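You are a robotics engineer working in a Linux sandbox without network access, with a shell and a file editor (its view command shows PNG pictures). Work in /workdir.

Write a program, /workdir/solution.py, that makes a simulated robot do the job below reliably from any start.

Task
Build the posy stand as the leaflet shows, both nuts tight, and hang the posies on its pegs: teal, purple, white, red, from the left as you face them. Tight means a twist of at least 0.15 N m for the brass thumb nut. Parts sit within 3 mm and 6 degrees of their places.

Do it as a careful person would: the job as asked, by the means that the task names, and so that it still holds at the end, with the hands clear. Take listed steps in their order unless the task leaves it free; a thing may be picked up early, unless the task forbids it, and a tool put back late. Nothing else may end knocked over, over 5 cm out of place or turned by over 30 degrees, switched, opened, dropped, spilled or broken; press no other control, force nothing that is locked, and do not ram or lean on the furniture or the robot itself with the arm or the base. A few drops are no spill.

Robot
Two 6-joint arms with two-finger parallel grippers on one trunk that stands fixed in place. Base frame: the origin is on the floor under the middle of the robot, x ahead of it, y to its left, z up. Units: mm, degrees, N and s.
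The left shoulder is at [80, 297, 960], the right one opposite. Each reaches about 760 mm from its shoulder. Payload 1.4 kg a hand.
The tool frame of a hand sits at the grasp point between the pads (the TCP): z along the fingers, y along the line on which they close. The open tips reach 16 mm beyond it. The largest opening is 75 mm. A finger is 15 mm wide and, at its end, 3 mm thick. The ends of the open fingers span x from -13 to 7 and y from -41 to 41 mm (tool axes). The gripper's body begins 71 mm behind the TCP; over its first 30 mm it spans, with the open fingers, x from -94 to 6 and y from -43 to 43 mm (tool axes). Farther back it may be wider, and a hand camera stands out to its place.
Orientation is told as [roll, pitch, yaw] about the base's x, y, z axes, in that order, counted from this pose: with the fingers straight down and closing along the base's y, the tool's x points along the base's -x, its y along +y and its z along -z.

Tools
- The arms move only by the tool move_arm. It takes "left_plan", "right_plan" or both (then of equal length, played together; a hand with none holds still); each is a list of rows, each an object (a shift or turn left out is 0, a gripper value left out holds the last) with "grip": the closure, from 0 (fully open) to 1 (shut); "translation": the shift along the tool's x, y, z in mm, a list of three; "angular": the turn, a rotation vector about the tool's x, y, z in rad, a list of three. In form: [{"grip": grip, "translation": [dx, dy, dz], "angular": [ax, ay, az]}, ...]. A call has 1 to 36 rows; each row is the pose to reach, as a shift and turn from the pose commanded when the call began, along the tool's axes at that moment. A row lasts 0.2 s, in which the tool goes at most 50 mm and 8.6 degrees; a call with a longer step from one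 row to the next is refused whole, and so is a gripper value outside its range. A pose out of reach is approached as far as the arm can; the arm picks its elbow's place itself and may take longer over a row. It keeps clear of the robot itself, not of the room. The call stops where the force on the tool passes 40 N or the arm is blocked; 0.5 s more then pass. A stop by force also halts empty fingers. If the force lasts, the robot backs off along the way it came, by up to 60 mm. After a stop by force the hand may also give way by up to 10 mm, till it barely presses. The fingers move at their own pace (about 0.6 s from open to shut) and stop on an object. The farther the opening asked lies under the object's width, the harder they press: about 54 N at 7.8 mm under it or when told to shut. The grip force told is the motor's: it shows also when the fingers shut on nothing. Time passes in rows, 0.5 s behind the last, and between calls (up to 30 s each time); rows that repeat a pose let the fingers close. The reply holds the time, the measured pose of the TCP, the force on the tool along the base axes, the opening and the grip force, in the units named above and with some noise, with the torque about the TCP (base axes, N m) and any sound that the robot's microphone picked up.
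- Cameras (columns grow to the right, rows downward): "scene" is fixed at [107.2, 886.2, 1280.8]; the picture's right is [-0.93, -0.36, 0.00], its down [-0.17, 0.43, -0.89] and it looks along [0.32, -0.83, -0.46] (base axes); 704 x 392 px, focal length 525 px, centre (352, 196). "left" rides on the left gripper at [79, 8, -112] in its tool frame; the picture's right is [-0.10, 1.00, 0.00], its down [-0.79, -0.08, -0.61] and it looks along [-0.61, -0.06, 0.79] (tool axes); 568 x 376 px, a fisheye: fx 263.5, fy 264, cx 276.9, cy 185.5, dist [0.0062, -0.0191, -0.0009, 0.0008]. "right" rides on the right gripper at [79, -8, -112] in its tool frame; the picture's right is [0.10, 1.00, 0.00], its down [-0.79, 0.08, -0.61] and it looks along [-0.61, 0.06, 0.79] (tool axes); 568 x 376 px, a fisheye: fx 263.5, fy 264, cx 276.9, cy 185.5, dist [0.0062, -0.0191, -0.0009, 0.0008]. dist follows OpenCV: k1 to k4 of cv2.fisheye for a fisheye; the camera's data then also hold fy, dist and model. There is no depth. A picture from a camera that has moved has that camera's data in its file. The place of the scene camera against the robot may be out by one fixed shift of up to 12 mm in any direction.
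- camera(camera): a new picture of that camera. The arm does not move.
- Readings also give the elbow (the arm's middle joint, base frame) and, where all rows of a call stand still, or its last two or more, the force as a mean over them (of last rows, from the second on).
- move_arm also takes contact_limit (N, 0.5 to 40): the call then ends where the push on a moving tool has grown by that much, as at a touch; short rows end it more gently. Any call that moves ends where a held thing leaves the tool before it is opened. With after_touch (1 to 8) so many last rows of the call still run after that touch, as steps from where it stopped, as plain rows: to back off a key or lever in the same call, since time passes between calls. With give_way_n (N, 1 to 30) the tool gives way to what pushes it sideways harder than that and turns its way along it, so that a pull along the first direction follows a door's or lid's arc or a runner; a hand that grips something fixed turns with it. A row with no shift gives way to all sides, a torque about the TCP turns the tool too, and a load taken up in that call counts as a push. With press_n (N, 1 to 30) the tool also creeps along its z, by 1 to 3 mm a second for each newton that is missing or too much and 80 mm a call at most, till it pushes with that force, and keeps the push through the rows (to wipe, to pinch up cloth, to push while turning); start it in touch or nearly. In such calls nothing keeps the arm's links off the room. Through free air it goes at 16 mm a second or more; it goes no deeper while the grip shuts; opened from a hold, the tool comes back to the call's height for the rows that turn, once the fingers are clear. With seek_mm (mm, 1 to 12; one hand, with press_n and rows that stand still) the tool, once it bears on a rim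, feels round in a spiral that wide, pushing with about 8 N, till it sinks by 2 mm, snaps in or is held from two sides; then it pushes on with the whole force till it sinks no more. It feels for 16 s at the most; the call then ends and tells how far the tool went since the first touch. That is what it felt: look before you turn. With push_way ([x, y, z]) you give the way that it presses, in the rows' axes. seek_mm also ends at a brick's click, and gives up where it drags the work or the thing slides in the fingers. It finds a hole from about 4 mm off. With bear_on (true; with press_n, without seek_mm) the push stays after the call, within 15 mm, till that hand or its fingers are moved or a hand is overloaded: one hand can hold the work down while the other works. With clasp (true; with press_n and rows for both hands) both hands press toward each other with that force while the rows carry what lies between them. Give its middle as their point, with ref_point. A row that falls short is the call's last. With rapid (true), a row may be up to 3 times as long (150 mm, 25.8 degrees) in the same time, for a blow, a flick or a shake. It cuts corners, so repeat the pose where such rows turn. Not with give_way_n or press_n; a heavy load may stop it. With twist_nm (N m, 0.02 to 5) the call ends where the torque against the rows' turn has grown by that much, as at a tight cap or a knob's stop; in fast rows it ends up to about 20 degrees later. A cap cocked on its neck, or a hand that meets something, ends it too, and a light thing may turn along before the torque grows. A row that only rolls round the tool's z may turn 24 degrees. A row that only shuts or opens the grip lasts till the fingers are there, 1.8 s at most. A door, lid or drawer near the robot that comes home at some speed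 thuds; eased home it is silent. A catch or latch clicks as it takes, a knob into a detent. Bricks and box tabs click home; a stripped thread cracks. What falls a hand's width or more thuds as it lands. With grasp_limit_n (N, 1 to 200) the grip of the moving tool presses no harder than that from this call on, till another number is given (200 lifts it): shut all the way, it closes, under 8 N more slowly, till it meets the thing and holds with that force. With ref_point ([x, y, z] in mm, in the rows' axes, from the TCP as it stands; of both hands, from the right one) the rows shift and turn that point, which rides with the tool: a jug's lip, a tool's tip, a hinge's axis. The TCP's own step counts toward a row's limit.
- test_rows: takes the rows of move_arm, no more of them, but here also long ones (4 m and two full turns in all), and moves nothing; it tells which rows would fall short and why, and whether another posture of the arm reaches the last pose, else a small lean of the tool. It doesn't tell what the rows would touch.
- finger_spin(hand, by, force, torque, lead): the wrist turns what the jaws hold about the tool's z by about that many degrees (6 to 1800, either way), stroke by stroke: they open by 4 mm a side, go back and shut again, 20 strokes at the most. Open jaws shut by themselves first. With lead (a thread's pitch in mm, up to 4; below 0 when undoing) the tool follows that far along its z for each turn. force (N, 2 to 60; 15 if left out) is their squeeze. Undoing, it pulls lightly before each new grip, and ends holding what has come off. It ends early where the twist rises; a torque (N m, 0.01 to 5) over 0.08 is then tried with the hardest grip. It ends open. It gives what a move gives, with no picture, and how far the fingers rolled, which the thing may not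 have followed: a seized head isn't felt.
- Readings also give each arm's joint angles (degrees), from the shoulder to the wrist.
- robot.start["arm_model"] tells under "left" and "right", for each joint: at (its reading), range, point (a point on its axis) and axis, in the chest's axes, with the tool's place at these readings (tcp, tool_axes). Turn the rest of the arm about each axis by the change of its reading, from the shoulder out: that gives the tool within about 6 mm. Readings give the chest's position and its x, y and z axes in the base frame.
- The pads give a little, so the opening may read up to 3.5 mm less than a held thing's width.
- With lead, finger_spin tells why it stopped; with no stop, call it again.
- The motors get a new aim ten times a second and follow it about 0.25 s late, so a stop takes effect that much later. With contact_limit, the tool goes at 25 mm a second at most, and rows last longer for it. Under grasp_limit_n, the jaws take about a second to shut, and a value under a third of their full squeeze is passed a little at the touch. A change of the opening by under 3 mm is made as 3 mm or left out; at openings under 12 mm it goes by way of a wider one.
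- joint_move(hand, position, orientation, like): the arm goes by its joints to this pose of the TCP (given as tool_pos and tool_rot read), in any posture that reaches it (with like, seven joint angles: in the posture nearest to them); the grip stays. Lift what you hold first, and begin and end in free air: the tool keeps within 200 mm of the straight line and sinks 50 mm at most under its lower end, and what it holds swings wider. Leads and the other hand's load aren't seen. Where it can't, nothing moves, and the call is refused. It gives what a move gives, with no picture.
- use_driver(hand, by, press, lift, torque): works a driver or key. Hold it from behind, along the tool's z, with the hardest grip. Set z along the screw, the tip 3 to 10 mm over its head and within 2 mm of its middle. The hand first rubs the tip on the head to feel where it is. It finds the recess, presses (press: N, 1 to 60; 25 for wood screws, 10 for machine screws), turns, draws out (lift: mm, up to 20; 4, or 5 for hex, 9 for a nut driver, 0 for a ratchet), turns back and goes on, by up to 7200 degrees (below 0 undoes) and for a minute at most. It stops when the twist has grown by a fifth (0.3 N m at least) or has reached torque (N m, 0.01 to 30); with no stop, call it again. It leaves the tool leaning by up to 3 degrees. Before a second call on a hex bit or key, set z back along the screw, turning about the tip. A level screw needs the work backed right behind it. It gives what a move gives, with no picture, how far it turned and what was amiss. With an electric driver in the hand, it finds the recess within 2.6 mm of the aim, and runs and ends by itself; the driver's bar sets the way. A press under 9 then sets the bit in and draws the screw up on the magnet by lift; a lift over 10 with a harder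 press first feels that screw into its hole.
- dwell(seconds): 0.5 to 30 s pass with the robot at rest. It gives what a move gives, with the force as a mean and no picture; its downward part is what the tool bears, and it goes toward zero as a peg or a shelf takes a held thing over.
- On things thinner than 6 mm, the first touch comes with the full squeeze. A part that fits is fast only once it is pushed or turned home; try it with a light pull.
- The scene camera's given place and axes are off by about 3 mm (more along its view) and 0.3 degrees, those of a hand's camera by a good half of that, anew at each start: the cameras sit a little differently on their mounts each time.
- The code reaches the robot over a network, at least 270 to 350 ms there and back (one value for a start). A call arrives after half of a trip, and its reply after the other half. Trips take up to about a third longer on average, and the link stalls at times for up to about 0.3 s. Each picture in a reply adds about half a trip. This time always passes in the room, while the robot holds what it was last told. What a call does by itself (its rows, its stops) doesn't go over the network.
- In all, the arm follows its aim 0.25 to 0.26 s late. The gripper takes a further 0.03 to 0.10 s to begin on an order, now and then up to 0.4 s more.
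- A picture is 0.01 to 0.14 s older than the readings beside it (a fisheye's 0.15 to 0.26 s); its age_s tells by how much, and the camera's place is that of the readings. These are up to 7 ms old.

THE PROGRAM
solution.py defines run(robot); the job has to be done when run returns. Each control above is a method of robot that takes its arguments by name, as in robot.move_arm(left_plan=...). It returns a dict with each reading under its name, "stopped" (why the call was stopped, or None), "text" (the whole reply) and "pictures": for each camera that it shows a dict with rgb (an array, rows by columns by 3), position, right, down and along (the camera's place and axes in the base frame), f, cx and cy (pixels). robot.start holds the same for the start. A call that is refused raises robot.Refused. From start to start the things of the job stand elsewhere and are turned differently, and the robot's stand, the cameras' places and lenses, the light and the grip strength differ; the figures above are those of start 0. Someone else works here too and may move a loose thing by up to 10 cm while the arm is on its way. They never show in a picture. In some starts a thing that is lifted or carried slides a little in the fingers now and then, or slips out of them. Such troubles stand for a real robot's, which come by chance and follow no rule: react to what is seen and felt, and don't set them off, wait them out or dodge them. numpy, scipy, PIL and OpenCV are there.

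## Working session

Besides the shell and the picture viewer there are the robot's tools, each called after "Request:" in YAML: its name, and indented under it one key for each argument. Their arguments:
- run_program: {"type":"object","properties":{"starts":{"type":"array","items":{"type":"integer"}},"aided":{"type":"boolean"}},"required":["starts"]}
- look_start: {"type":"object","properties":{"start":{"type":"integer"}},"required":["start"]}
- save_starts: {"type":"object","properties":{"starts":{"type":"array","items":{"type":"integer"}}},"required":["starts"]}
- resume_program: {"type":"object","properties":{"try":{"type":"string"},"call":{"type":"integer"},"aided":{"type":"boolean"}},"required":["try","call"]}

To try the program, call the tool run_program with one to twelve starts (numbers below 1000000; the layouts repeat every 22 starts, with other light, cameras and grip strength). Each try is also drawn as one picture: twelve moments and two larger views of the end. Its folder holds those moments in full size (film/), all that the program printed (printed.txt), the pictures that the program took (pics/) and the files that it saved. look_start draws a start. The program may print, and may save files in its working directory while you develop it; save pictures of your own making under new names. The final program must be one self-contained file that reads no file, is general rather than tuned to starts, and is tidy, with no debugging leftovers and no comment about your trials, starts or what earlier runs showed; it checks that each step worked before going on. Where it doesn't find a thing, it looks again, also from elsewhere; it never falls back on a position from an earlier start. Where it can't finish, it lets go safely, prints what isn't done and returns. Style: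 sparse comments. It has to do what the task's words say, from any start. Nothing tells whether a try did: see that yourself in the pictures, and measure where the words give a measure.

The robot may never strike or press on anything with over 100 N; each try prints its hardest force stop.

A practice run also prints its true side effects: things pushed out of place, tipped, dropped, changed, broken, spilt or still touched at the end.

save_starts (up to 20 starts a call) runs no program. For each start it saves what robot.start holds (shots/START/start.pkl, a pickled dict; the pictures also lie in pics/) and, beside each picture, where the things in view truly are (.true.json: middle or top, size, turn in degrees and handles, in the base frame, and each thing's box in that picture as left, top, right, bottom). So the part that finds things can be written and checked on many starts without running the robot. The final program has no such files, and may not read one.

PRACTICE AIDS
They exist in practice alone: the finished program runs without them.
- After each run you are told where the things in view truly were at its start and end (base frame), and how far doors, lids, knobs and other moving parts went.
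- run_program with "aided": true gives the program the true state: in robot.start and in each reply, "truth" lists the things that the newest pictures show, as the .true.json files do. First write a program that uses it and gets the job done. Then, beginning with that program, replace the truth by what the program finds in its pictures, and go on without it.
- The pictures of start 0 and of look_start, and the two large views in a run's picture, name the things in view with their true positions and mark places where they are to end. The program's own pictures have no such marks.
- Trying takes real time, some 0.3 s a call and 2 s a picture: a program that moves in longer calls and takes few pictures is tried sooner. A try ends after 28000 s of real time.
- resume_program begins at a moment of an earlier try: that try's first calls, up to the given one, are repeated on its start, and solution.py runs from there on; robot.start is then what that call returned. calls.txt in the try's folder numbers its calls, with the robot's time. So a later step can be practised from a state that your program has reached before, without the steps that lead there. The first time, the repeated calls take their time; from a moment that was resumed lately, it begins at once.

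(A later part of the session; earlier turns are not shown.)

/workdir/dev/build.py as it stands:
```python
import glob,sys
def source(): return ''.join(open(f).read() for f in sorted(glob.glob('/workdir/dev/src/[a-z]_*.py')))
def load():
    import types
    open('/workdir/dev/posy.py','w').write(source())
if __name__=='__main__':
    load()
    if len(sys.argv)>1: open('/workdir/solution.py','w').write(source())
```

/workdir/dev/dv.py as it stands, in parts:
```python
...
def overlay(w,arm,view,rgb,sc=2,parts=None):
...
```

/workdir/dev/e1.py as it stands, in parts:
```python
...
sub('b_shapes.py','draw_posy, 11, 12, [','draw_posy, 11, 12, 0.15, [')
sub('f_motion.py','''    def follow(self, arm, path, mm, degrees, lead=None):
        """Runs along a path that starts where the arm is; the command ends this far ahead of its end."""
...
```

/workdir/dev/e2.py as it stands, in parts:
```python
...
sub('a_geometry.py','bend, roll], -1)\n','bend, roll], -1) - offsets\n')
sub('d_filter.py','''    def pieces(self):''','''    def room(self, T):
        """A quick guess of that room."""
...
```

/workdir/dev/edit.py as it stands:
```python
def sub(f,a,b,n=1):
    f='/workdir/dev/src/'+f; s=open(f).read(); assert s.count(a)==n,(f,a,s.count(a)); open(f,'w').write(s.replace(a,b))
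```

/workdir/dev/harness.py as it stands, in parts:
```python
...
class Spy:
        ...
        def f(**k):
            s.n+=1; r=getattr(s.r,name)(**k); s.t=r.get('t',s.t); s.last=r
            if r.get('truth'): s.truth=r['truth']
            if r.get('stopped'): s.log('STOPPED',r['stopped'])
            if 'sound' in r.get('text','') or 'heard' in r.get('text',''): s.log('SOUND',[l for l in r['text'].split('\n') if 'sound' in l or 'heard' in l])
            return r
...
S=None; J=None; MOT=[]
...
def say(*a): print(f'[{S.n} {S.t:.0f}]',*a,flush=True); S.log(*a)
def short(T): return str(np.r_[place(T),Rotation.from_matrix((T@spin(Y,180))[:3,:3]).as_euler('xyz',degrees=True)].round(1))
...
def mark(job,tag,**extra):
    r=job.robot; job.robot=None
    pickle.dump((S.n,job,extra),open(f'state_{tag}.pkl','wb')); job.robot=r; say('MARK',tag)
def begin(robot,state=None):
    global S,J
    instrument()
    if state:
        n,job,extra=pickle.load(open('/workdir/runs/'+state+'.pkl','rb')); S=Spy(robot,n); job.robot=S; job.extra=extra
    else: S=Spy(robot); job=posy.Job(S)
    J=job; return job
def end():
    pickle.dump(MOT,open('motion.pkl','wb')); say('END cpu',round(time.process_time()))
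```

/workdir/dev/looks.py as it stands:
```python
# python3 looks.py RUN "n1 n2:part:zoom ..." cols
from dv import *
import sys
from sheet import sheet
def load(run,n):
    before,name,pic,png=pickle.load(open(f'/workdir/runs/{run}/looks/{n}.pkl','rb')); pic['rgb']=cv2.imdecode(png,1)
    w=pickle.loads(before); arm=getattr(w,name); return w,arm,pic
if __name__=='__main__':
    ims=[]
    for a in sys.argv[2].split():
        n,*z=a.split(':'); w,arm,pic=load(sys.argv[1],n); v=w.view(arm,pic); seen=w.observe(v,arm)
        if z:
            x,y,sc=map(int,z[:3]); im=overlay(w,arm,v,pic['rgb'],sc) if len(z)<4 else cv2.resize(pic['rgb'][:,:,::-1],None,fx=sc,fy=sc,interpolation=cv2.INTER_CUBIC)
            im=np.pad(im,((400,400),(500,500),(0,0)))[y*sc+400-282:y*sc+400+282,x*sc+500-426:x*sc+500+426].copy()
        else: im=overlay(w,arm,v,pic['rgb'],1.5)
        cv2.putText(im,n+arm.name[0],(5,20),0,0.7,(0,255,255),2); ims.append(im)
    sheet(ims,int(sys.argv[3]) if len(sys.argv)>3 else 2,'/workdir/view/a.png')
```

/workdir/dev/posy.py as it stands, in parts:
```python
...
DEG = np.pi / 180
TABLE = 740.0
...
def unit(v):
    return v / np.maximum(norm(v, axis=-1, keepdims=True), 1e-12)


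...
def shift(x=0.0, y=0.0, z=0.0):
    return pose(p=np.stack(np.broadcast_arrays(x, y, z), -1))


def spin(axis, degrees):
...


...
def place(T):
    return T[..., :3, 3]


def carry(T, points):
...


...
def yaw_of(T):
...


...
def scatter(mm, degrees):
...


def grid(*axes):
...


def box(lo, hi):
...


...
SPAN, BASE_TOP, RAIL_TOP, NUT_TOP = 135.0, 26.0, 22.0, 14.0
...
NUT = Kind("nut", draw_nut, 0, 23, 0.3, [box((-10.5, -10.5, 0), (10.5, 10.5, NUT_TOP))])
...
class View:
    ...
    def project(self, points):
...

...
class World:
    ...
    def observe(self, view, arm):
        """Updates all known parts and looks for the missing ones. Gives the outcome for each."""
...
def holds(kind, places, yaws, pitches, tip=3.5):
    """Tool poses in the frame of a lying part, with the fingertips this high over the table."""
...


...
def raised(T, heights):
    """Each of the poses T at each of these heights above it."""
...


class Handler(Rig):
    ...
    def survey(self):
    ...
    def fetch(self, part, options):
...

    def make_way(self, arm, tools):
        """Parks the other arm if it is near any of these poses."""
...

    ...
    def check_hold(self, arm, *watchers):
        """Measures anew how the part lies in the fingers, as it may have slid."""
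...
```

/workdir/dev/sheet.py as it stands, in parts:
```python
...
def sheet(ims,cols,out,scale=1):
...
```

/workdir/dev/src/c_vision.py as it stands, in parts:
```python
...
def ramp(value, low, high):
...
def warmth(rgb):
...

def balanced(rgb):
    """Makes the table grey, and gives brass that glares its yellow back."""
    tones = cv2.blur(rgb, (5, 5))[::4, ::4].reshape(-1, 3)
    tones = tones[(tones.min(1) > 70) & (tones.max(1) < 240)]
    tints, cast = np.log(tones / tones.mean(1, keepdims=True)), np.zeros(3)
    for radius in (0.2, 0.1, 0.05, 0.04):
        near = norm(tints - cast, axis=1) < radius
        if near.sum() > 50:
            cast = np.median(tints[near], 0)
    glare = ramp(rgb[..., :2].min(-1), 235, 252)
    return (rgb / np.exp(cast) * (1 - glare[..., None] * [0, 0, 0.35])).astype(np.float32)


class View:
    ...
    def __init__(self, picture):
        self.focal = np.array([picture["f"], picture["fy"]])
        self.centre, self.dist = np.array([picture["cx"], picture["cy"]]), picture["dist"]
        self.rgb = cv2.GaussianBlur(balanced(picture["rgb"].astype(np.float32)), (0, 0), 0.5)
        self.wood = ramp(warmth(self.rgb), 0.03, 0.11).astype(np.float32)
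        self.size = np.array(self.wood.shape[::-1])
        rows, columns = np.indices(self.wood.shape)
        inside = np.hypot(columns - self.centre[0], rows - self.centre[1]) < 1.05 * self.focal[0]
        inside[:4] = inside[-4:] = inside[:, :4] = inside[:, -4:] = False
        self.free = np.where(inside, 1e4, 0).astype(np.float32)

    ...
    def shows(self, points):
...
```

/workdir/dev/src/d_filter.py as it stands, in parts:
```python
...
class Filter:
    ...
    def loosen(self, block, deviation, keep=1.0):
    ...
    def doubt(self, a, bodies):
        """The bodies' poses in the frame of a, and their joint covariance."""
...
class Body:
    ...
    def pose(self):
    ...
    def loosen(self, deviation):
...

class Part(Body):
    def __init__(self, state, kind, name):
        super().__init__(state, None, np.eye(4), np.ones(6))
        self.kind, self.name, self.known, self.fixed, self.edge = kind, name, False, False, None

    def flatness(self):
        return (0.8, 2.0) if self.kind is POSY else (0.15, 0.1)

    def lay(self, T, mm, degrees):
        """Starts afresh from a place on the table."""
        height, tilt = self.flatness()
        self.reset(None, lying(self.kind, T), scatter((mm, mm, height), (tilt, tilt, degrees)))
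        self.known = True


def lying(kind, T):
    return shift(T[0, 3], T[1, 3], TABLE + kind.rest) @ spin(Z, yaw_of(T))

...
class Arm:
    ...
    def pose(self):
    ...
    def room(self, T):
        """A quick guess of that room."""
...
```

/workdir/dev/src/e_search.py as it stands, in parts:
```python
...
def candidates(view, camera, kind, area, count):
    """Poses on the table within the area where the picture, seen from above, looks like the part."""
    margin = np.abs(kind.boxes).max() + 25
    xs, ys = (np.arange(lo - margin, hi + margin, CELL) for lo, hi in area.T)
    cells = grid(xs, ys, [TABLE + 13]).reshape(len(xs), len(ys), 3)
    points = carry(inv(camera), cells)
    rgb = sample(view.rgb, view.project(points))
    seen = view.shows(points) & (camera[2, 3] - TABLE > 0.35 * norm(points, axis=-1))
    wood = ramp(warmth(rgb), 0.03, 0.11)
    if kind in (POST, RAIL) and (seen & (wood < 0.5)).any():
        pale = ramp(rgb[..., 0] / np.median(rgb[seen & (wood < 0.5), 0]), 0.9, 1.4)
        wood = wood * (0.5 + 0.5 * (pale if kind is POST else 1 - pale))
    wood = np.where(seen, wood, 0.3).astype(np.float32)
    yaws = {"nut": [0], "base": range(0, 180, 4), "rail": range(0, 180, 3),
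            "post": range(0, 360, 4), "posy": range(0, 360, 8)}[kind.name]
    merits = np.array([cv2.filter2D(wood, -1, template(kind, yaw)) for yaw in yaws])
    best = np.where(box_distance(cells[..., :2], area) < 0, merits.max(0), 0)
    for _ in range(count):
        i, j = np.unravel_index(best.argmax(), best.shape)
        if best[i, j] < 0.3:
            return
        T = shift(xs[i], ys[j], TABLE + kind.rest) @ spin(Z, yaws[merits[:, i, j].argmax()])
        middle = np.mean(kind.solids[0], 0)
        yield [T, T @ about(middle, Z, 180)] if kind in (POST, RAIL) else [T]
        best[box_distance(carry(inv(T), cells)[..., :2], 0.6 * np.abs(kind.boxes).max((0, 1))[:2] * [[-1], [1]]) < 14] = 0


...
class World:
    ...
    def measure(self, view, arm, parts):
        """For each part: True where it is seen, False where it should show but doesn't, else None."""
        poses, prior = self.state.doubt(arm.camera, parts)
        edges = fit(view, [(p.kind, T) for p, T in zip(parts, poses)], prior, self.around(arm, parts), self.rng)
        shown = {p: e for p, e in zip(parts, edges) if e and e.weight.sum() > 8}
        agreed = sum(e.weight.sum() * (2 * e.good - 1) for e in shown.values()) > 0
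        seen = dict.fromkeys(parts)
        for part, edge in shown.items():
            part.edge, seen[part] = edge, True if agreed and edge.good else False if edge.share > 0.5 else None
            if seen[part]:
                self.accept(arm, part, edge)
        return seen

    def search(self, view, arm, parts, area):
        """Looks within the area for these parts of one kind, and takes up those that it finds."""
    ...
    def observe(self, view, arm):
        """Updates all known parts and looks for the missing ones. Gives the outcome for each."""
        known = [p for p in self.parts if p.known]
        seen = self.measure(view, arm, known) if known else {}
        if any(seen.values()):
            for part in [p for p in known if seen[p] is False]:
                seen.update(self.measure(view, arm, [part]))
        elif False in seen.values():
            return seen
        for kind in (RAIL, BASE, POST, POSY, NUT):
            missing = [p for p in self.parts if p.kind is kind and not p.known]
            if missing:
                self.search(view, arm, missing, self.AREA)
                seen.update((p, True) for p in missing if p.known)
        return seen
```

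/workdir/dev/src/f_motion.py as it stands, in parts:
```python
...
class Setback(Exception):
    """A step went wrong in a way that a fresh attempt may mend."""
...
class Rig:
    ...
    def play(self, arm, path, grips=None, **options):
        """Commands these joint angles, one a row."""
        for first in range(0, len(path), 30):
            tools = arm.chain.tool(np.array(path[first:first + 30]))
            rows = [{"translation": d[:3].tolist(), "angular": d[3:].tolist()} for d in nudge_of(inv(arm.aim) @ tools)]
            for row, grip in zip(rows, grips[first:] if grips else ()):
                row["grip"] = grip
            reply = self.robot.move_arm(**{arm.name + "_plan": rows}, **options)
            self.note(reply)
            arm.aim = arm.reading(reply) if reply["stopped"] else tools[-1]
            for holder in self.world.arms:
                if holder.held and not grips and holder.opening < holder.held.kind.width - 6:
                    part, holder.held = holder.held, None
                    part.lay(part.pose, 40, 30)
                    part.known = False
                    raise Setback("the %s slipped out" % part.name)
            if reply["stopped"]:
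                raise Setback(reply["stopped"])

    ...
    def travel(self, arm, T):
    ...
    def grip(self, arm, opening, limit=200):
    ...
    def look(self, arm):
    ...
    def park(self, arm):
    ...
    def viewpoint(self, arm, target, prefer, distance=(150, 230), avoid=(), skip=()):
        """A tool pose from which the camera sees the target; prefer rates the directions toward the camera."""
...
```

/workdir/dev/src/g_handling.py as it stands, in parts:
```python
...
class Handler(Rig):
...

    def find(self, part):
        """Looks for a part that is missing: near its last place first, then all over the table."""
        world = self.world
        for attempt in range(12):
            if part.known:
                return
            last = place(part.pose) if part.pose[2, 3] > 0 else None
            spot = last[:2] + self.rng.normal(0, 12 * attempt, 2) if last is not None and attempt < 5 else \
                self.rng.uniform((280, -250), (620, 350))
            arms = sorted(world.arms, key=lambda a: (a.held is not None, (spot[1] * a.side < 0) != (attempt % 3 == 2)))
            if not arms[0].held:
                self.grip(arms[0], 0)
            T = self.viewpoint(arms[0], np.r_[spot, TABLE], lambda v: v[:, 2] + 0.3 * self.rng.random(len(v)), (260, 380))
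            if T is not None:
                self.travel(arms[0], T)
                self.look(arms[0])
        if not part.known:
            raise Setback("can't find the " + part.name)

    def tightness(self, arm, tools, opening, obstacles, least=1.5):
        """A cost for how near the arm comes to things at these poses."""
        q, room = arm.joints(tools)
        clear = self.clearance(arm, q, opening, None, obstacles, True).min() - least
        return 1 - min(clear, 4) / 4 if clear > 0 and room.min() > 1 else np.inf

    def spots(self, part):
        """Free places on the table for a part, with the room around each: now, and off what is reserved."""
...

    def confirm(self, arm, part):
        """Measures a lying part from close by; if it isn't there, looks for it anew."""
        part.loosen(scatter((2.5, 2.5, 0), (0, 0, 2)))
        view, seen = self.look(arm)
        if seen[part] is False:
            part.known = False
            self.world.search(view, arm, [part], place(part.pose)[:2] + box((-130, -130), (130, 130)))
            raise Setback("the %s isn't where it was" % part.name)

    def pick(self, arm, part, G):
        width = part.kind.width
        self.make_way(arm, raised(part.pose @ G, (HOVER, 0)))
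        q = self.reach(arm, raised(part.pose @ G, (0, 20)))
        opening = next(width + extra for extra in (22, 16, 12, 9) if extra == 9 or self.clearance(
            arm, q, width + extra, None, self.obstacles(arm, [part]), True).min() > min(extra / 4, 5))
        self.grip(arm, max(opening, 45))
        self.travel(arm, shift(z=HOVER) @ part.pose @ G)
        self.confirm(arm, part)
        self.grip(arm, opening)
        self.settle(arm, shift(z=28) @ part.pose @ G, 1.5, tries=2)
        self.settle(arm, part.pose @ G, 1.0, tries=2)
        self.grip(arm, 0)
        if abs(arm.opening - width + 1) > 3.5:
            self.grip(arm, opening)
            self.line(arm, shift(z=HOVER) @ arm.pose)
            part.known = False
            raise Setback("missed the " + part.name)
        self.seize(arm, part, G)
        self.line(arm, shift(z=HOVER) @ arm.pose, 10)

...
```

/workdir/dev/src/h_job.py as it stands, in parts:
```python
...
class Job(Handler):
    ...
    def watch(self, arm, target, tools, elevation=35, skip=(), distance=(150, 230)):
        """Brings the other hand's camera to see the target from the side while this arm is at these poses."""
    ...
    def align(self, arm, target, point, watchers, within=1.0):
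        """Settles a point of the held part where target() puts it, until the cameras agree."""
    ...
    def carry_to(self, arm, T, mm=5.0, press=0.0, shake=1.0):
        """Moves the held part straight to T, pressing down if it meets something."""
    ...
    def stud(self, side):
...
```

View /workdir/view/a.png

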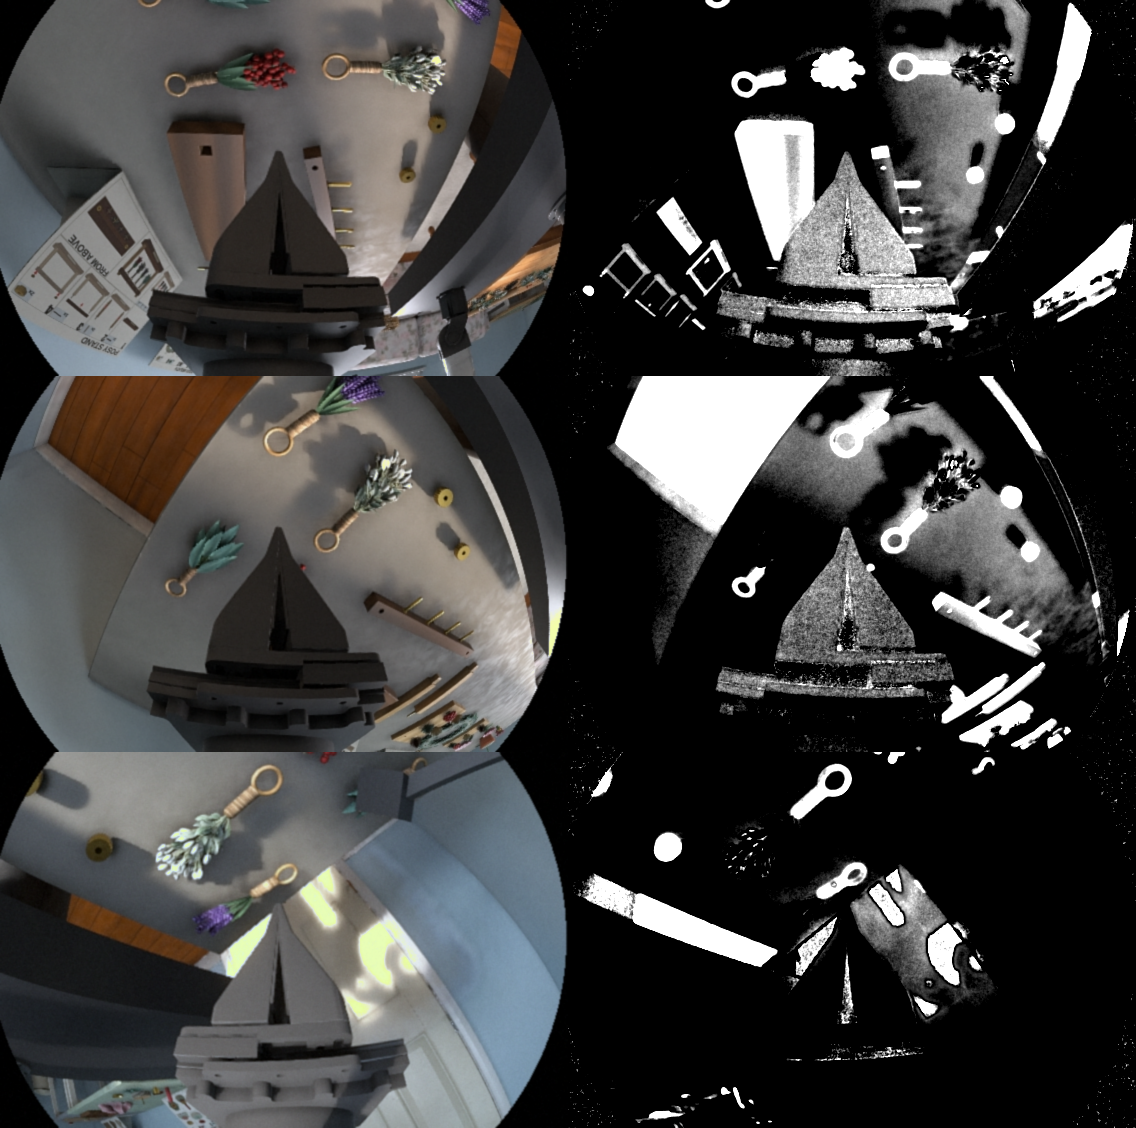

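```bash
cd /workdir/dev; export OMP_NUM_THREADS=1 OPENBLAS_NUM_THREADS=1
cat > /tmp/e.py <<'E'
import sys; sys.path.insert(0,'/workdir/dev')
from edit import sub
sub('c_vision.py','self.wood = ramp(warmth(self.rgb), 0.03, 0.11).astype(np.float32)','self.wood = woodiness(self.rgb)')
sub('c_vision.py','''def balanced(rgb):''','''def woodiness(rgb):
    """Sunlight warms the table a little, so bright things must be warmer to count as wood or brass."""
    return ramp(warmth(rgb) - 0.06 * ramp(rgb[..., 0], 90, 170), 0.03, 0.12).astype(np.float32)


def balanced(rgb):''')
sub('e_search.py','    wood = ramp(warmth(rgb), 0.03, 0.11)\n','    wood = woodiness(rgb)\n')
sub('e_search.py','''        agreed = sum(e.weight.sum() * (2 * e.good - 1) for e in shown.values()) > 0
''','''        agreed = sum(e.weight.sum() * (e.match - 0.65) for e in shown.values()) > 0
''')
sub('d_filter.py','''class Part(Body):
    def __init__(self, state, kind, name):
        super().__init__(state, None, np.eye(4), np.ones(6))
        self.kind, self.name, self.known, self.fixed, self.edge = kind, name, False, False, None
''','''class Part(Body):
    """While a part isn't known, its odds tell for each of the PLACES how likely it is to lie there."""
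    PLACES = grid(np.arange(200, 690, 30), np.arange(-390, 460, 30), [TABLE])

    def __init__(self, state, kind, name):
        super().__init__(state, None, np.eye(4), np.ones(6))
        self.kind, self.name, self.known, self.edge = kind, name, False, None
        self.odds = np.ones(len(self.PLACES))

    def near(self, point, radius):
        return np.exp(-0.5 * (norm(self.PLACES[:, :2] - point[:2], axis=1) / radius) ** 2)

    def lose(self):
        self.odds = 0.01 + self.near(carry(self.pose, self.kind.middle), 80)
        self.lay(self.pose, 40, 30)
        self.known = False
''')
sub('e_search.py','''                seen.update((p, True) for p in missing if p.known)
        return seen
''','''                seen.update((p, True) for p in missing if p.known)
        for part in [p for p in self.parts if not p.known]:
            part.odds *= 1 - 0.8 * self.coverage(view, arm)
        return seen

    def coverage(self, view, arm):
        """How well the picture shows each place on the table and its surroundings."""
        camera = arm.camera.pose
        around = Part.PLACES[:, None] + grid((-55, 0, 55), (-55, 0, 55), [0])
        rays = place(camera) - Part.PLACES
        return (view.shows(carry(inv(camera), around)).all(1) * ramp(unit(rays)[:, 2], 0.45, 0.8)
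                * ramp(norm(rays, axis=1), 520, 380))
''')
sub('f_motion.py','''                    part.lay(part.pose, 40, 30)
                    part.known = False
''','''                    part.lose()
''')
s=open('/workdir/dev/src/g_handling.py').read()
a=s.index('    def find(self, part):'); b=s.index('    def tightness(')
s=s[:a]+'''    def find(self, part):
        """Looks for a missing part wherever it is likeliest to be."""
        for attempt in range(16):
            if part.known:
                return
            spot = max(part.PLACES, key=lambda p: part.odds @ part.near(p, 50))
            part.odds *= 1 - 0.4 * part.near(spot, 60)
            self.inspect(spot, lambda v: v[:, 2] + 0.4 * self.rng.random(len(v)), (230, 350))
        if not part.known:
            raise Setback("can't find the " + part.name)

    def inspect(self, target, prefer, distance, skip=()):
        """Looks at a point with whichever free hand gets the better view."""
        for arm in sorted(self.world.arms, key=lambda a: self.rng.normal(0, 60) - target[1] * a.side):
            other = self.world.other(arm)
            if not arm.held:
                if not other.held:
                    self.park(other)
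                T = self.viewpoint(arm, target, prefer, distance, skip=skip)
                if T is not None:
                    self.grip(arm, 0)
                    self.travel(arm, T)
                    return self.look(arm)[1]
        return {}

'''+s[b:]
a=s.index('    def confirm(self'); b=s.index('    def pick(self')
s=s[:a]+'''    def confirm(self, arm, part):
        """Measures a lying part from close by, with a second look from higher up if in doubt."""
        start = arm.pose
        for height in (0, 50):
            if height and arm.room(shift(z=height) @ start) > 2:
                self.travel(arm, shift(z=height) @ start)
            part.loosen(scatter((2.5, 2.5, 0), (0, 0, 2)))
            view, seen = self.look(arm)
            if seen[part]:
                return
        part.lose()
        self.world.search(view, arm, [part], place(part.pose)[:2] + box((-130, -130), (130, 130)))
        raise Setback("the %s isn't where it was" % part.name)

'''+s[b:]
s=s.replace('''            part.known = False
            raise Setback("missed''','''            part.lose()
            raise Setback("missed''')
open('/workdir/dev/src/g_handling.py','w').write(s)
E
python3 /tmp/e.py; python3 build.py; python3 q3.py 023_start9 POSY "33 62" 2>&1 | cut -c1-150 | head -20; python3 fake.py "[5,12]"
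```

```text
33 [ 287. -121.  751.] 0 (np.float64(0.89), np.float64(0.81), np.float64(1.0), 44, 'white')
33 [ 452. -211.  751.] -8 (np.float64(0.88), np.float64(0.84), np.float64(1.0), 43, 'teal')
33 [ 242. -223.  751.] -8 (np.float64(0.88), np.float64(0.82), np.float64(1.0), 44, 'purple')
33 [443. 335. 751.] -128 (np.float64(0.65), np.float64(0.83), np.float64(0.57), 12, None)
33 [338.  50. 751.] -64 (np.float64(0.68), np.float64(0.72), np.float64(0.43), 18, None)
33 [377. 356. 751.] 160 (np.float64(0.66), np.float64(0.82), np.float64(0.66), 17, None)
33 [377. 398. 751.] -152 (np.float64(0.57), np.float64(0.8), np.float64(0.5), 10, None)
33 [152. 275. 751.] 112 (np.float64(0.28), np.float64(0.46), np.float64(1.0), 18, None)
62 [ 287. -121.  751.] 0 (np.float64(0.9), np.float64(0.78), np.float64(1.0), 44, 'white')
62 [ 152. -181.  751.] -112 (np.float64(0.34), np.float64(0.31), np.float64(1.0), 38, None)
62 [152. -67. 751.] 112 (np.float64(0.17), np.float64(0.14), np.float64(1.0), 44, None)
62 [ 239. -223.  751.] -8 (np.float64(0.71), np.float64(0.58), np.float64(1.0), 44, 'purple')
62 [ 317. -214.  751.] -176 (np.float64(0.25), np.float64(0.15), np.float64(1.0), 44, None)
62 [ 152. -124.  751.] 112 (np.float64(0.25), np.float64(0.25), np.float64(1.0), 44, None)
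62 [ 152. -256.  751.] 112 (np.float64(0.27), np.float64(0.24), np.float64(1.0), 42, None)
62 [ 179. -226.  751.] -176 (np.float64(0.39), np.float64(0.4), np.float64(1.0), 40, 'white')
12 231s cpu 17 Lpost Lpost Lpost Lpost Ldrag31  []
5 207s cpu 18 Lpost Lpost Lpost Ldrag31  []
```

```bash
cd /workdir/dev; cat > ../solution.py <<'E'
import sys; sys.path.insert(0,'/workdir/dev')
from harness import *
import harness as H
def retry(f,*a):
    for i in range(3):
        try: return f(*a)
        except Setback:
            if any(a.held for a in H.J.world.arms): raise
    raise Setback('gave up')
def run(robot):
    job=begin(robot); w=job.world
    try:
        job.survey(); mark(job,'survey')
        for side in sorted((-1,1),key=lambda s:carry(w.base.pose,(s*SPAN,0,0))[1]):
            post=min([p for p in w.posts if p.parent is None],key=lambda p:p.pose[0,3])
            retry(job.plant_post,post,side)
        mark(job,'posts')
        retry(job.bring_base); mark(job,'base')
        retry(job.fit_rail); mark(job,'rail')
    except Setback as e: say('FAILED',e)
    finally: end()
E
```

```text
(no output)
```

Request:
run_program:
  starts: [4,9,102,110]
  aided: true

```text
start 4: the program ran to its end; ended at 525 s after 185 calls; force stops 0; side effects: none; picture: runs/024_start4/film.png
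truly, at the start (base frame, mm): stand base middle [557.0, -4.0, 753.0], turned -80.0 degrees; square post middle [498.0, 206.0, 751.0], turned -94.0 degrees; square post middle [545.0, 306.0, 751.0], turned -97.0 degrees; peg rail middle [407.0, 8.0, 751.0], turned -88.0 degrees; teal posy middle [504.0, -319.0, 751.0], turned -97.0 degrees; purple posy middle [300.0, -302.0, 751.0], turned -90.0 degrees; white posy middle [284.0, -224.0, 751.0], turned -86.0 degrees; red posy middle [559.0, -227.0, 751.0], turned -76.0 degrees; brass thumb nut middle [312.0, -12.0, 747.0], turned -15.0 degrees; brass thumb nut middle [242.0, -68.0, 747.0], turned -104.0 degrees
truly, at the end (base frame, mm): stand base middle [432.0, 58.0, 753.0], turned -83.0 degrees; square post middle [449.0, -76.0, 860.0], turned -82.0 degrees; square post middle [415.0, 192.0, 860.0], turned -174.0 degrees; peg rail middle [416.0, 56.0, 952.0], turned -83.0 degrees; teal posy middle [504.0, -319.0, 751.0], turned -97.0 degrees; purple posy middle [300.0, -302.0, 751.0], turned -90.0 degrees; white posy middle [284.0, -224.0, 751.0], turned -86.0 degrees; red posy middle [559.0, -227.0, 751.0], turned -76.0 degrees; brass thumb nut middle [312.0, -12.0, 747.0], turned -15.0 degrees; brass thumb nut middle [242.0, -68.0, 747.0], turned -104.0 degrees; posy stand leaflet middle [823.0, -111.0, 873.0], turned -90.0 degrees
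[34 100] MARK survey
[124 337] MARK posts
[155 435] MARK base
[185 524] MARK rail
[185 524] END cpu 51

start 9: the program ran to its end; ended at 518 s after 180 calls; force stops 0; side effects: none; picture: runs/024_start9/film.png
truly, at the start (base frame, mm): stand base middle [515.0, 105.0, 753.0], turned -98.0 degrees; square post middle [513.0, 319.0, 751.0], turned -85.0 degrees; square post middle [432.0, 405.0, 751.0], turned -80.0 degrees; peg rail middle [327.0, 142.0, 751.0], turned -80.0 degrees; teal posy middle [461.0, -209.0, 751.0], turned -97.0 degrees; purple posy middle [247.0, -214.0, 751.0], turned -102.0 degrees; white posy middle [293.0, -116.0, 751.0], turned -89.0 degrees; red posy middle [458.0, -113.0, 751.0], turned -88.0 degrees; brass thumb nut middle [230.0, 45.0, 747.0], turned 103.0 degrees; brass thumb nut middle [211.0, -45.0, 747.0], turned -104.0 degrees
truly, at the end (base frame, mm): stand base middle [456.0, 91.0, 753.0], turned -88.0 degrees; square post middle [450.0, 226.0, 860.0], turned -179.0 degrees; square post middle [461.0, -44.0, 860.0], turned -176.0 degrees; peg rail middle [440.0, 90.0, 952.0], turned -88.0 degrees; teal posy middle [461.0, -209.0, 751.0], turned -97.0 degrees; purple posy middle [247.0, -214.0, 751.0], turned -102.0 degrees; white posy middle [293.0, -116.0, 751.0], turned -89.0 degrees; red posy middle [458.0, -113.0, 751.0], turned -88.0 degrees; brass thumb nut middle [230.0, 45.0, 747.0], turned 103.0 degrees; brass thumb nut middle [211.0, -45.0, 747.0], turned -104.0 degrees; posy stand leaflet middle [778.0, 207.0, 873.0], turned -98.0 degrees
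[34 107] MARK survey
[81 234] SETBACK in plant_post : the post slipped out
[134 382] MARK posts
[147 432] MARK base
[180 516] MARK rail
[180 516] END cpu 72

start 102: the program ran to its end; ended at 786 s after 271 calls; force stops 0; side effects: none; picture: runs/024_start102/film.png
truly, at the start (base frame, mm): stand base middle [544.0, 55.0, 753.0], turned 104.0 degrees; square post middle [511.0, 256.0, 751.0], turned -88.0 degrees; square post middle [552.0, 358.0, 751.0], turned -76.0 degrees; peg rail middle [381.0, 26.0, 751.0], turned -76.0 degrees; teal posy middle [496.0, -247.0, 751.0], turned -80.0 degrees; purple posy middle [241.0, -280.0, 751.0], turned -92.0 degrees; white posy middle [282.0, -190.0, 751.0], turned -87.0 degrees; red posy middle [454.0, -170.0, 751.0], turned -90.0 degrees; brass thumb nut middle [205.0, 136.0, 747.0], turned -51.0 degrees; brass thumb nut middle [208.0, -66.0, 747.0], turned -57.0 degrees
truly, at the end (base frame, mm): stand base middle [445.0, 55.0, 753.0], turned -92.0 degrees; square post middle [449.0, 190.0, 860.0], turned -2.0 degrees; square post middle [441.0, -80.0, 860.0], turned 90.0 degrees; peg rail middle [428.0, 56.0, 952.0], turned -92.0 degrees; teal posy middle [496.0, -247.0, 751.0], turned -80.0 degrees; purple posy middle [241.0, -280.0, 751.0], turned -92.0 degrees; white posy middle [282.0, -190.0, 751.0], turned -87.0 degrees; red posy middle [454.0, -170.0, 751.0], turned -90.0 degrees; brass thumb nut middle [205.0, 136.0, 747.0], turned -51.0 degrees; brass thumb nut middle [208.0, -66.0, 747.0], turned -57.0 degrees; posy stand leaflet middle [784.0, 136.0, 873.0], turned -88.0 degrees
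[34 96] MARK survey
[100 260] SETBACK in plant_post : the post slipped out
[140 372] MARK posts
[206 607] MARK base
[215 632] SETBACK in pick : the rail slipped out
[271 784] MARK rail
[271 784] END cpu 79

start 110: the program ran to its end; ended at 521 s after 168 calls; force stops 0; side effects: none; picture: runs/024_start110/film.png
truly, at the start (base frame, mm): stand base middle [591.0, 94.0, 753.0], turned -112.0 degrees; square post middle [564.0, 312.0, 751.0], turned -92.0 degrees; square post middle [567.0, 411.0, 751.0], turned -85.0 degrees; peg rail middle [374.0, 285.0, 751.0], turned 84.0 degrees; teal posy middle [512.0, -221.0, 751.0], turned -103.0 degrees; purple posy middle [355.0, -191.0, 751.0], turned -90.0 degrees; white posy middle [301.0, -83.0, 751.0], turned -87.0 degrees; red posy middle [593.0, -115.0, 751.0], turned -93.0 degrees; brass thumb nut middle [248.0, 217.0, 747.0], turned 11.0 degrees; brass thumb nut middle [333.0, 9.0, 747.0], turned -55.0 degrees
truly, at the end (base frame, mm): stand base middle [454.0, 57.0, 753.0], turned -90.0 degrees; square post middle [453.0, -79.0, 860.0], turned -90.0 degrees; square post middle [455.0, 191.0, 860.0], turned -90.0 degrees; peg rail middle [437.0, 55.0, 952.0], turned -90.0 degrees; teal posy middle [512.0, -221.0, 751.0], turned -103.0 degrees; purple posy middle [355.0, -191.0, 751.0], turned -90.0 degrees; white posy middle [310.0, -78.0, 751.0], turned -79.0 degrees; red posy middle [593.0, -115.0, 751.0], turned -93.0 degrees; brass thumb nut middle [248.0, 217.0, 747.0], turned 11.0 degrees; brass thumb nut middle [333.0, 9.0, 747.0], turned -55.0 degrees; posy stand leaflet middle [828.0, 84.0, 873.0], turned -94.0 degrees
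[34 107] MARK survey
[115 330] MARK posts
[127 380] SETBACK in pick : the white slipped out
[139 421] MARK base
[168 518] MARK rail
[168 518] END cpu 78
```

```bash
cd /workdir/runs; for r in 9 102 110; do echo "== $r"; grep -n -B7 -A3 "SETBACK" 024_start$r/log.txt | cut -c1-210; done; grep -h SOUND 024_*/log.txt | cut -c1-200
```

```text
== 9
105-[77 217]   play left 14 [477.  318.4 764.1   0.   10.5   5.6] lag [ 0.05  0.52 -0.85  0.42  0.    0.08] F [-3.6 -0.1  0.5] w 45.3
106-[78 220]   play left 10 [476.5 318.4 762.1  -0.1  10.8   5.5] lag [ 0.03  0.36 -0.51  0.27  0.09 -0.06] F [ 1.3  0.4 -0.3] w 45.3
107-[79 221]   play left 2 [476.6 318.2 762.1  -0.1  10.8   5.5] lag [ 0.05  0.33 -0.44  0.23  0.1  -0.04] F [-0.7  0.1  0.8] w 21.4
108-[79 221] > seize left post
109-[80 224]   play left 10 [477.7 318.9 806.   -0.1  10.8   5.5] lag [-0.05 -0.48  0.07  0.28  0.02  0.04] F [ 1.  -0.2 -1.9] w 21.4
110-[81 234] STOPPED stopped in row 30 (left hand): the held thing left the tool; the commanded pose is now the measured one
111-[81 234]   play left 53 [533.2 332.3 902.2  -3.3 -53.2   0.3] lag [0. 0. 0. 0. 0. 0.] F [0.8 1.  1.2] w 0.0
112:[81 234] SETBACK in plant_post : the post slipped out
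113-[81 234] > plant_post post -1
114-[81 234] > fetch post
115-[81 234] > make_ready post
== 102
139-[97 250]   play left 10 [430.1 348.1 759.7  -0.2  16.2  14. ] lag [-0.01 -0.16  0.13 -0.17  0.15 -0.11] F [0.  0.8 0.5] w 45.1
140-[98 252]   play left 2 [430.  347.9 759.8   0.   16.2  14.2] lag [ 0.05 -0.17  0.15 -0.21  0.02  0.14] F [-0.4 -0.2 -0.7] w 21.5
141-[98 252] > seize left post
142-[99 255]   play left 9 [430.1 347.7 804.2  -0.1  16.2  14.2] lag [ 0.01 -0.21 -0.02  0.24  0.13  0.02] F [-1.   0.3 -1. ] w 21.5
143-[100 260] STOPPED stopped in row 17 (left hand): the held thing left the tool; the commanded pose is now the measured one
144-[100 260] SOUND ['heard: thud']
145-[100 260]   play left 44 [436.3 327.  838.5 -26.5  -6.8  -8.4] lag [0. 0. 0. 0. 0. 0.] F [-0.2  0.4 -0.3] w 0.0
146:[100 260] SETBACK in plant_post : the post slipped out
147-[100 260] > plant_post post 1
148-[100 260] > fetch post
149-[100 260] > make_ready post
--
288-[211 621]   play left 12 [349.2 314.5 790.2  -0.1 -35.  -16.5] lag [ 0.    0.18  0.09 -0.29  0.09 -0.05] F [-0.6  0.1 -0.2] w 45.5
289-[212 625]   play left 14 [348.4 315.3 761.5  -0.3 -34.8 -16.2] lag [-0.23  0.1   0.12 -0.51  0.24 -0.12] F [-0.1 -0.5  0.4] w 45.5
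290-[213 628]   play left 10 [349.3 315.2 762.2  -0.  -35.  -16.3] lag [-0.11  0.3   0.04 -0.44  0.09 -0.08] F [ 0.3 -0.4  0.1] w 45.5
291-[214 629]   play left 2 [349.3 315.5 762.1   0.1 -35.  -16.4] lag [-0.15  0.27  0.03 -0.38  0.07 -0.18] F [ 0.  -0.4 -0.1] w 21.5
292-[214 629] > seize left rail
293-[215 632] STOPPED stopped in row 10 (left hand): the held thing left the tool; the commanded pose is now the measured one
294-[215 632]   play left 10 [352.  315.7 808.    0.5 -35.7 -16.6] lag [0. 0. 0. 0. 0. 0.] F [ 1.5 -0.4 -1.3] w 0.0
295:[215 632] SETBACK in pick : the rail slipped out
296-[215 632] > fit_rail
297-[215 632] > fetch rail
298-[215 632] > make_ready rail
== 110
176-[123 370]   play left 12 [317.4 -80.3 790.   -0.5 -12.5   4.1] lag [ 0.02 -0.02  0.1  -0.23  0.15  0.25] F [-0.3  0.2 -0.2] w 34.3
177-[124 373]   play left 14 [317.  -80.5 761.7  -0.5 -12.5   3.7] lag [ 0.08 -0.01  0.13 -0.16  0.23 -0.03] F [ 1.4 -1.8 -1. ] w 34.3
178-[125 376]   play left 10 [317.8 -79.3 761.   -0.3 -12.5   3.8] lag [ 0.01 -0.1   0.16 -0.19  0.07 -0.01] F [ 0.9 -0.2 -0.5] w 34.3
179-[126 378]   play left 2 [318.2 -80.  762.3  -0.3 -12.6   3.8] lag [ 0.01 -0.12  0.52 -0.54  0.07 -0.01] F [-0.3  0.3  0.5] w 11.1
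180-[126 378] > seize left white
181-[127 380] STOPPED stopped in row 10 (left hand): the held thing left the tool; the commanded pose is now the measured one
182-[127 380]   play left 10 [318.  -79.3 804.7  -0.  -12.4   3.8] lag [0. 0. 0. 0. 0. 0.] F [-0.1 -0.2 -0.7] w 0.0
183:[127 380] SETBACK in pick : the white slipped out
184-[127 380] > bring_base
185-[127 380] > slides
186-[127 380] > grabs
[100 260] SOUND ['heard: thud']
```

```bash
cd /workdir/dev; export OMP_NUM_THREADS=1 OPENBLAS_NUM_THREADS=1
cat >> src/h_job.py <<'E'

    def sweep(self, arm, top, G):
        """The headings, in turning order, through which this hold can run a nut down from the stud's top."""
        yaws = np.arctan2(*(top - arm.chain.root)[1::-1]) / DEG + np.arange(100, -101, -4)
        good = arm.room(raised(pose(p=top) @ spin(Z, yaws) @ G, (-14, 8))).min(1) > 4
        middle = len(yaws) // 2
        good &= np.r_[np.cumprod(good[middle::-1])[:0:-1], np.cumprod(good[middle:])] > 0
        return yaws[good]

    def nut_options(self, top):
        options = []
        for arm, pitch in product(self.world.arms, range(-15, -41, -5)):
            G = holds(NUT, [0], range(0, 360, 10), [pitch])
            span = len(self.sweep(arm, top, G[0]))
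            options += [(4 - span / 10 - pitch / 40, arm, hold) for hold in G if span > 18]
        return options
E
python3 build.py
cat >> harness.py <<'E'
def truth(*names):
    return [(t['name'].split()[-1],t['centre'],t['yaw'],t['tilt']) for t in S.truth if any(n in t['name'] for n in names) and t['centre'][2]>(752 if 'base' in t['name'] else 770)]
E
cat > ../solution.py <<'E'
import sys; sys.path.insert(0,'/workdir/dev')
from harness import *
import harness as H
def run(robot):
    job=begin(robot,'024_start4/state_rail'); w=job.world
    try:
        side=1; nut=w.nuts[0]
        for i in range(3):
            try: arm=job.fetch(nut,job.nut_options(job.stud(side))); break
            except Setback: pass
        heading=yaw_of(inv(nut.offset)@spin(Y,180)); G=spin(Z,-heading)@inv(nut.offset)
        yaws=job.sweep(arm,job.stud(side),G); say(arm.name,heading,short(G),yaws[[0,-1]])
        def above(h,yaw=yaws[2]): return pose(p=job.stud(side)+h*Z)@spin(Z,yaw-heading)
        tools=np.array([above(0,y) for y in yaws[::8]]+[above(25),above(4)])@inv(nut.offset)
        job.make_way(arm,tools); job.travel(arm,tools[-2])
        watchers=job.watch(arm,job.stud(side),tools,10,[nut,w.rail,job.planted[side]])
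        job.check_hold(arm,*watchers)
        def tell(s): say(s,'nut-stud',(place(nut.pose)-job.stud(side)).round(1),'tilt',(nut.pose[:2,2]/DEG).round(1),'F',arm.force,H.S.last.get(arm.name+'_ft_torque'),truth('nut','base'))
        def looks(s):
            for eye in w.arms: job.look(eye)
            tell(s)
        job.align(arm,lambda:above(4),(0,0,0),watchers,0.8); tell('over')
        mark(job,'nut_over',arm=arm,heading=heading,yaws=yaws,side=side,nut=nut)
        for h,press in ((0,0),(-3,0),(-3,1),(-3,2)):
            job.carry_to(arm,above(h),2,press); tell(f'down {h} {press}'); looks('  seen')
        mark(job,'nut_on',arm=arm,heading=heading,yaws=yaws,side=side,nut=nut)
    except Setback as e: say('FAILED',e)
    finally: end()
E
```

```text
(no output)
```

Request:
resume_program:
  try: "024_start4"
  call: 185
  aided: true

```text
start 4: the program ran to its end; ended at 605 s after 33 calls; force stops 0; side effects: ps nut is still touched; picture: runs/025_start4/film.png
truly, at the start (base frame, mm): stand base middle [557.0, -4.0, 753.0], turned -80.0 degrees; square post middle [498.0, 206.0, 751.0], turned -94.0 degrees; square post middle [545.0, 306.0, 751.0], turned -97.0 degrees; peg rail middle [407.0, 8.0, 751.0], turned -88.0 degrees; teal posy middle [504.0, -319.0, 751.0], turned -97.0 degrees; purple posy middle [300.0, -302.0, 751.0], turned -90.0 degrees; white posy middle [284.0, -224.0, 751.0], turned -86.0 degrees; red posy middle [559.0, -227.0, 751.0], turned -76.0 degrees; brass thumb nut middle [312.0, -12.0, 747.0], turned -15.0 degrees; brass thumb nut middle [242.0, -68.0, 747.0], turned -104.0 degrees
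truly, at the end (base frame, mm): stand base middle [432.0, 58.0, 753.0], turned -83.0 degrees; square post middle [448.0, -76.0, 861.0], turned -83.0 degrees; square post middle [415.0, 192.0, 860.0], turned -174.0 degrees; peg rail middle [416.0, 56.0, 952.0], turned -83.0 degrees; teal posy middle [504.0, -319.0, 751.0], turned -97.0 degrees; purple posy middle [300.0, -302.0, 751.0], turned -90.0 degrees; white posy middle [284.0, -224.0, 751.0], turned -86.0 degrees; red posy middle [559.0, -227.0, 751.0], turned -76.0 degrees; brass thumb nut middle [448.0, -76.0, 976.0], turned -20.0 degrees; brass thumb nut middle [242.0, -68.0, 747.0], turned -104.0 degrees; red berry cluster middle [522.0, 467.0, 766.0], turned 169.0 degrees; cream rose middle [522.0, 543.0, 766.0], turned 132.0 degrees; posy stand leaflet middle [823.0, -111.0, 873.0], turned -90.0 degrees; teal succulent middle [600.0, 467.0, 765.0], turned -117.0 degrees; cream rose middle [600.0, 543.0, 766.0], turned -154.0 degrees; drilled board middle [600.0, 505.0, 749.0], turned -90.0 degrees
[194 551] right 90.0 [ -4.7   0.   20.8  -0.  -35.    0. ] [ 96.47 -39.53]
[206 585] over nut-stud [-0.8 -0.2  4.9] tilt [ 0.1 -0.1] F [-0.9 -0.4 -1.3] None [('base', [432.0, 58.0, 753.0], -83.0, 0), ('nut', [448.0, -75.0, 988.0], -20.0, 1)]
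[206 585] MARK nut_over
[207 589] down 0 0 nut-stud [ 0.3 -0.1  0.6] tilt [-0.3 -0.1] F [ 0.1 -0.7 -1.1] [0.0, -0.01, -0.04] [('base', [432.0, 58.0, 753.0], -83.0, 0), ('nut', [448.0, -76.0, 984.0], -20.0, 1)]
[209 589]   seen nut-stud [-0.8 -0.6  0.6] tilt [-0.2 -0.1] F [ 0.1 -0.7 -1.1] None [('base', [432.0, 58.0, 753.0], -83.0, 0), ('nut', [448.0, -76.0, 984.0], -20.0, 1)]
[210 594] down -3 0 nut-stud [ 0.6  0.1 -3. ] tilt [-0.2 -0. ] F [ 0.4 -1.1  0.3] [-0.01, 0.02, -0.03] [('base', [432.0, 58.0, 753.0], -83.0, 0), ('nut', [449.0, -76.0, 980.0], -20.0, 1)]
[212 594]   seen nut-stud [-0.4 -0.8 -2.7] tilt [-0.2 -0. ] F [ 0.4 -1.1  0.3] None [('base', [432.0, 58.0, 753.0], -83.0, 0), ('nut', [449.0, -76.0, 980.0], -20.0, 1)]
[213 599] down -3 1 nut-stud [ 1.2 -1.1 -6.9] tilt [0.2 0.7] F [ 1.3 -0.2 -0.7] [-0.03, -0.07, 0.01] [('base', [432.0, 58.0, 753.0], -83.0, 0), ('nut', [449.0, -76.0, 976.0], -20.0, 0)]
[215 599]   seen nut-stud [ 0.2 -1.9 -6.7] tilt [0.2 0.7] F [ 1.3 -0.2 -0.7] None [('base', [432.0, 58.0, 753.0], -83.0, 0), ('nut', [449.0, -76.0, 976.0], -20.0, 0)]
[216 604] down -3 2 nut-stud [ 1.1 -1.9 -7.1] tilt [-0.1  0.6] F [-2.6 -0.5 -0.8] [-0.01, -0.06, -0.01] [('base', [432.0, 58.0, 753.0], -83.0, 0), ('nut', [448.0, -76.0, 976.0], -20.0, 0)]
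[218 604]   seen nut-stud [-0.  -2.2 -7. ] tilt [-0.1  0.7] F [-2.6 -0.5 -0.8] None [('base', [432.0, 58.0, 753.0], -83.0, 0), ('nut', [448.0, -76.0, 976.0], -20.0, 0)]
[218 604] MARK nut_on
[218 604] END cpu 10
```

```bash
cd /workdir/dev; export OMP_NUM_THREADS=1 OPENBLAS_NUM_THREADS=1; grep -v play ../runs/025_start4/log.txt | grep look | cut -c1-170; cat > q4.py <<'E'
# python3 q4.py RUN "n[:raw] ..." partname[index] zoom cols : crops about a part
from looks import *
ims=[]; name=sys.argv[3]; sc=int(sys.argv[4]); W,Hh=(int(v) for v in (sys.argv[6] if len(sys.argv)>6 else '420x330').split('x'))
for a in sys.argv[2].split():
    n,*z=a.split(':'); w,arm,pic=load(sys.argv[1],n); v=w.view(arm,pic); seen=w.observe(v,arm)
    p,pt=eval(name,dict(vars(w),**globals()))
    x,y=v.project(carry(inv(arm.camera.pose)@p.pose,np.array(pt,float))).astype(int)
    im=overlay(w,arm,v,pic['rgb'],sc) if not z else cv2.resize(pic['rgb'][:,:,::-1],None,fx=sc,fy=sc,interpolation=cv2.INTER_CUBIC)
    im=np.pad(im,((600,600),(600,600),(0,0)))[y*sc+600-Hh//2:y*sc+600+Hh//2,x*sc+600-W//2:x*sc+600+W//2].copy()
    cv2.putText(im,n+arm.name[0],(5,20),0,0.7,(0,255,255),2); ims.append(im)
sheet(ims,int(sys.argv[5]),'/workdir/view/a.png')
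E
python3 q4.py 025_start4 "205:r 205 206:r 206 217:r 217 218:r 218" "nuts[0],(0,0,3)" 5 4
```

```text
[189 537] look right rail+1.00/1.00 post+0.93/0.63 nut+0.85/0.75 nut+0.72/0.50 0.5s
[199 569] look right base+0.95/0.94 rail+0.84/0.45 post+0.95/0.27 nut+0.79/0.65 nut+1.00/1.00 0.4s
[201 574] look right base+0.97/0.94 rail+0.75/0.33 post+0.95/0.80 nut+0.92/0.88 nut+0.96/0.94 0.3s
[204 581] look right base+1.00/0.99 rail+0.78/0.32 post+0.95/0.80 nut+0.92/0.87 nut+0.93/0.89 0.3s
[206 585] look right base+0.99/0.98 rail+0.80/0.33 post+0.91/0.73 nut+0.80/0.69 nut+0.96/0.94 0.3s
[208 589] look left base+0.98/0.91 rail+0.78/0.65 post+0.95/0.93 post+0.95/0.85 red+0.65/0.73 0.3s
[209 589] look right base+0.97/0.95 rail!0.69/0.27 post+0.95/0.82 nut+0.90/0.86 nut+0.87/0.83 0.2s
[211 594] look left base+0.97/0.91 rail+0.77/0.63 post+0.96/0.94 post+0.93/0.79 red+0.67/0.74 0.4s
[212 594] look right base+0.96/0.94 rail+0.67/0.32 post+1.00/1.00 nut+0.90/0.83 nut+0.81/0.76 0.3s
[214 599] look left base+0.98/0.91 rail+0.78/0.64 post+0.96/0.94 post+0.93/0.73 red!0.60/0.70 0.3s
[215 599] look right base+0.97/0.95 post+1.00/1.00 nut+0.84/0.80 nut+0.82/0.75 0.3s
[217 604] look left base+0.98/0.91 rail+0.78/0.65 post+0.96/0.94 post+0.94/0.77 red!0.57/0.68 0.3s
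[218 604] look right base+0.99/0.98 post+1.00/1.00 nut+0.91/0.87 nut+0.97/0.96 0.3sTraceback (most recent call last):
  File "/workdir/dev/q4.py", line 5, in <module>
    n,*z=a.split(':'); w,arm,pic=load(sys.argv[1],n); v=w.view(arm,pic); seen=w.observe(v,arm)
                                 ~~~~^^^^^^^^^^^^^^^
  File "/workdir/dev/looks.py", line 6, in load
    before,name,pic,png=pickle.load(open(f'/workdir/runs/{run}/looks/{n}.pkl','rb')); pic['rgb']=cv2.imdecode(png,1)
                                    ~~~~^^^^^^^^^^^^^^^^^^^^^^^^^^^^^^^^^^^^^^^^^^^
FileNotFoundError: [Errno 2] No such file or directory: '/workdir/runs/025_start4/looks/205.pkl'
```

View /workdir/view/a.png

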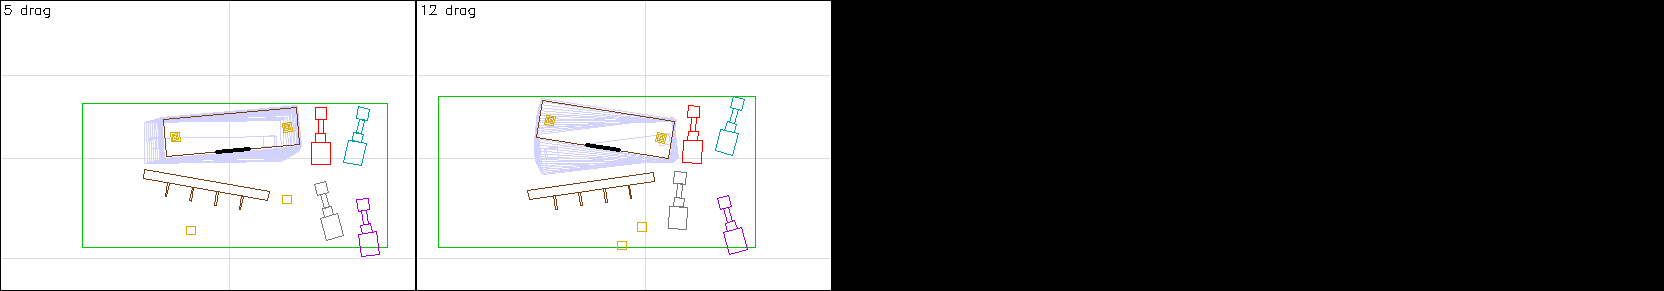

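```bash
cd /workdir/dev; export OMP_NUM_THREADS=1 OPENBLAS_NUM_THREADS=1; python3 q4.py 025_start4 "189:r 189 201:r 201 206:r 206 218:r 218" "nuts[0],(0,0,3)" 5 4
```

```text
(no output)
```

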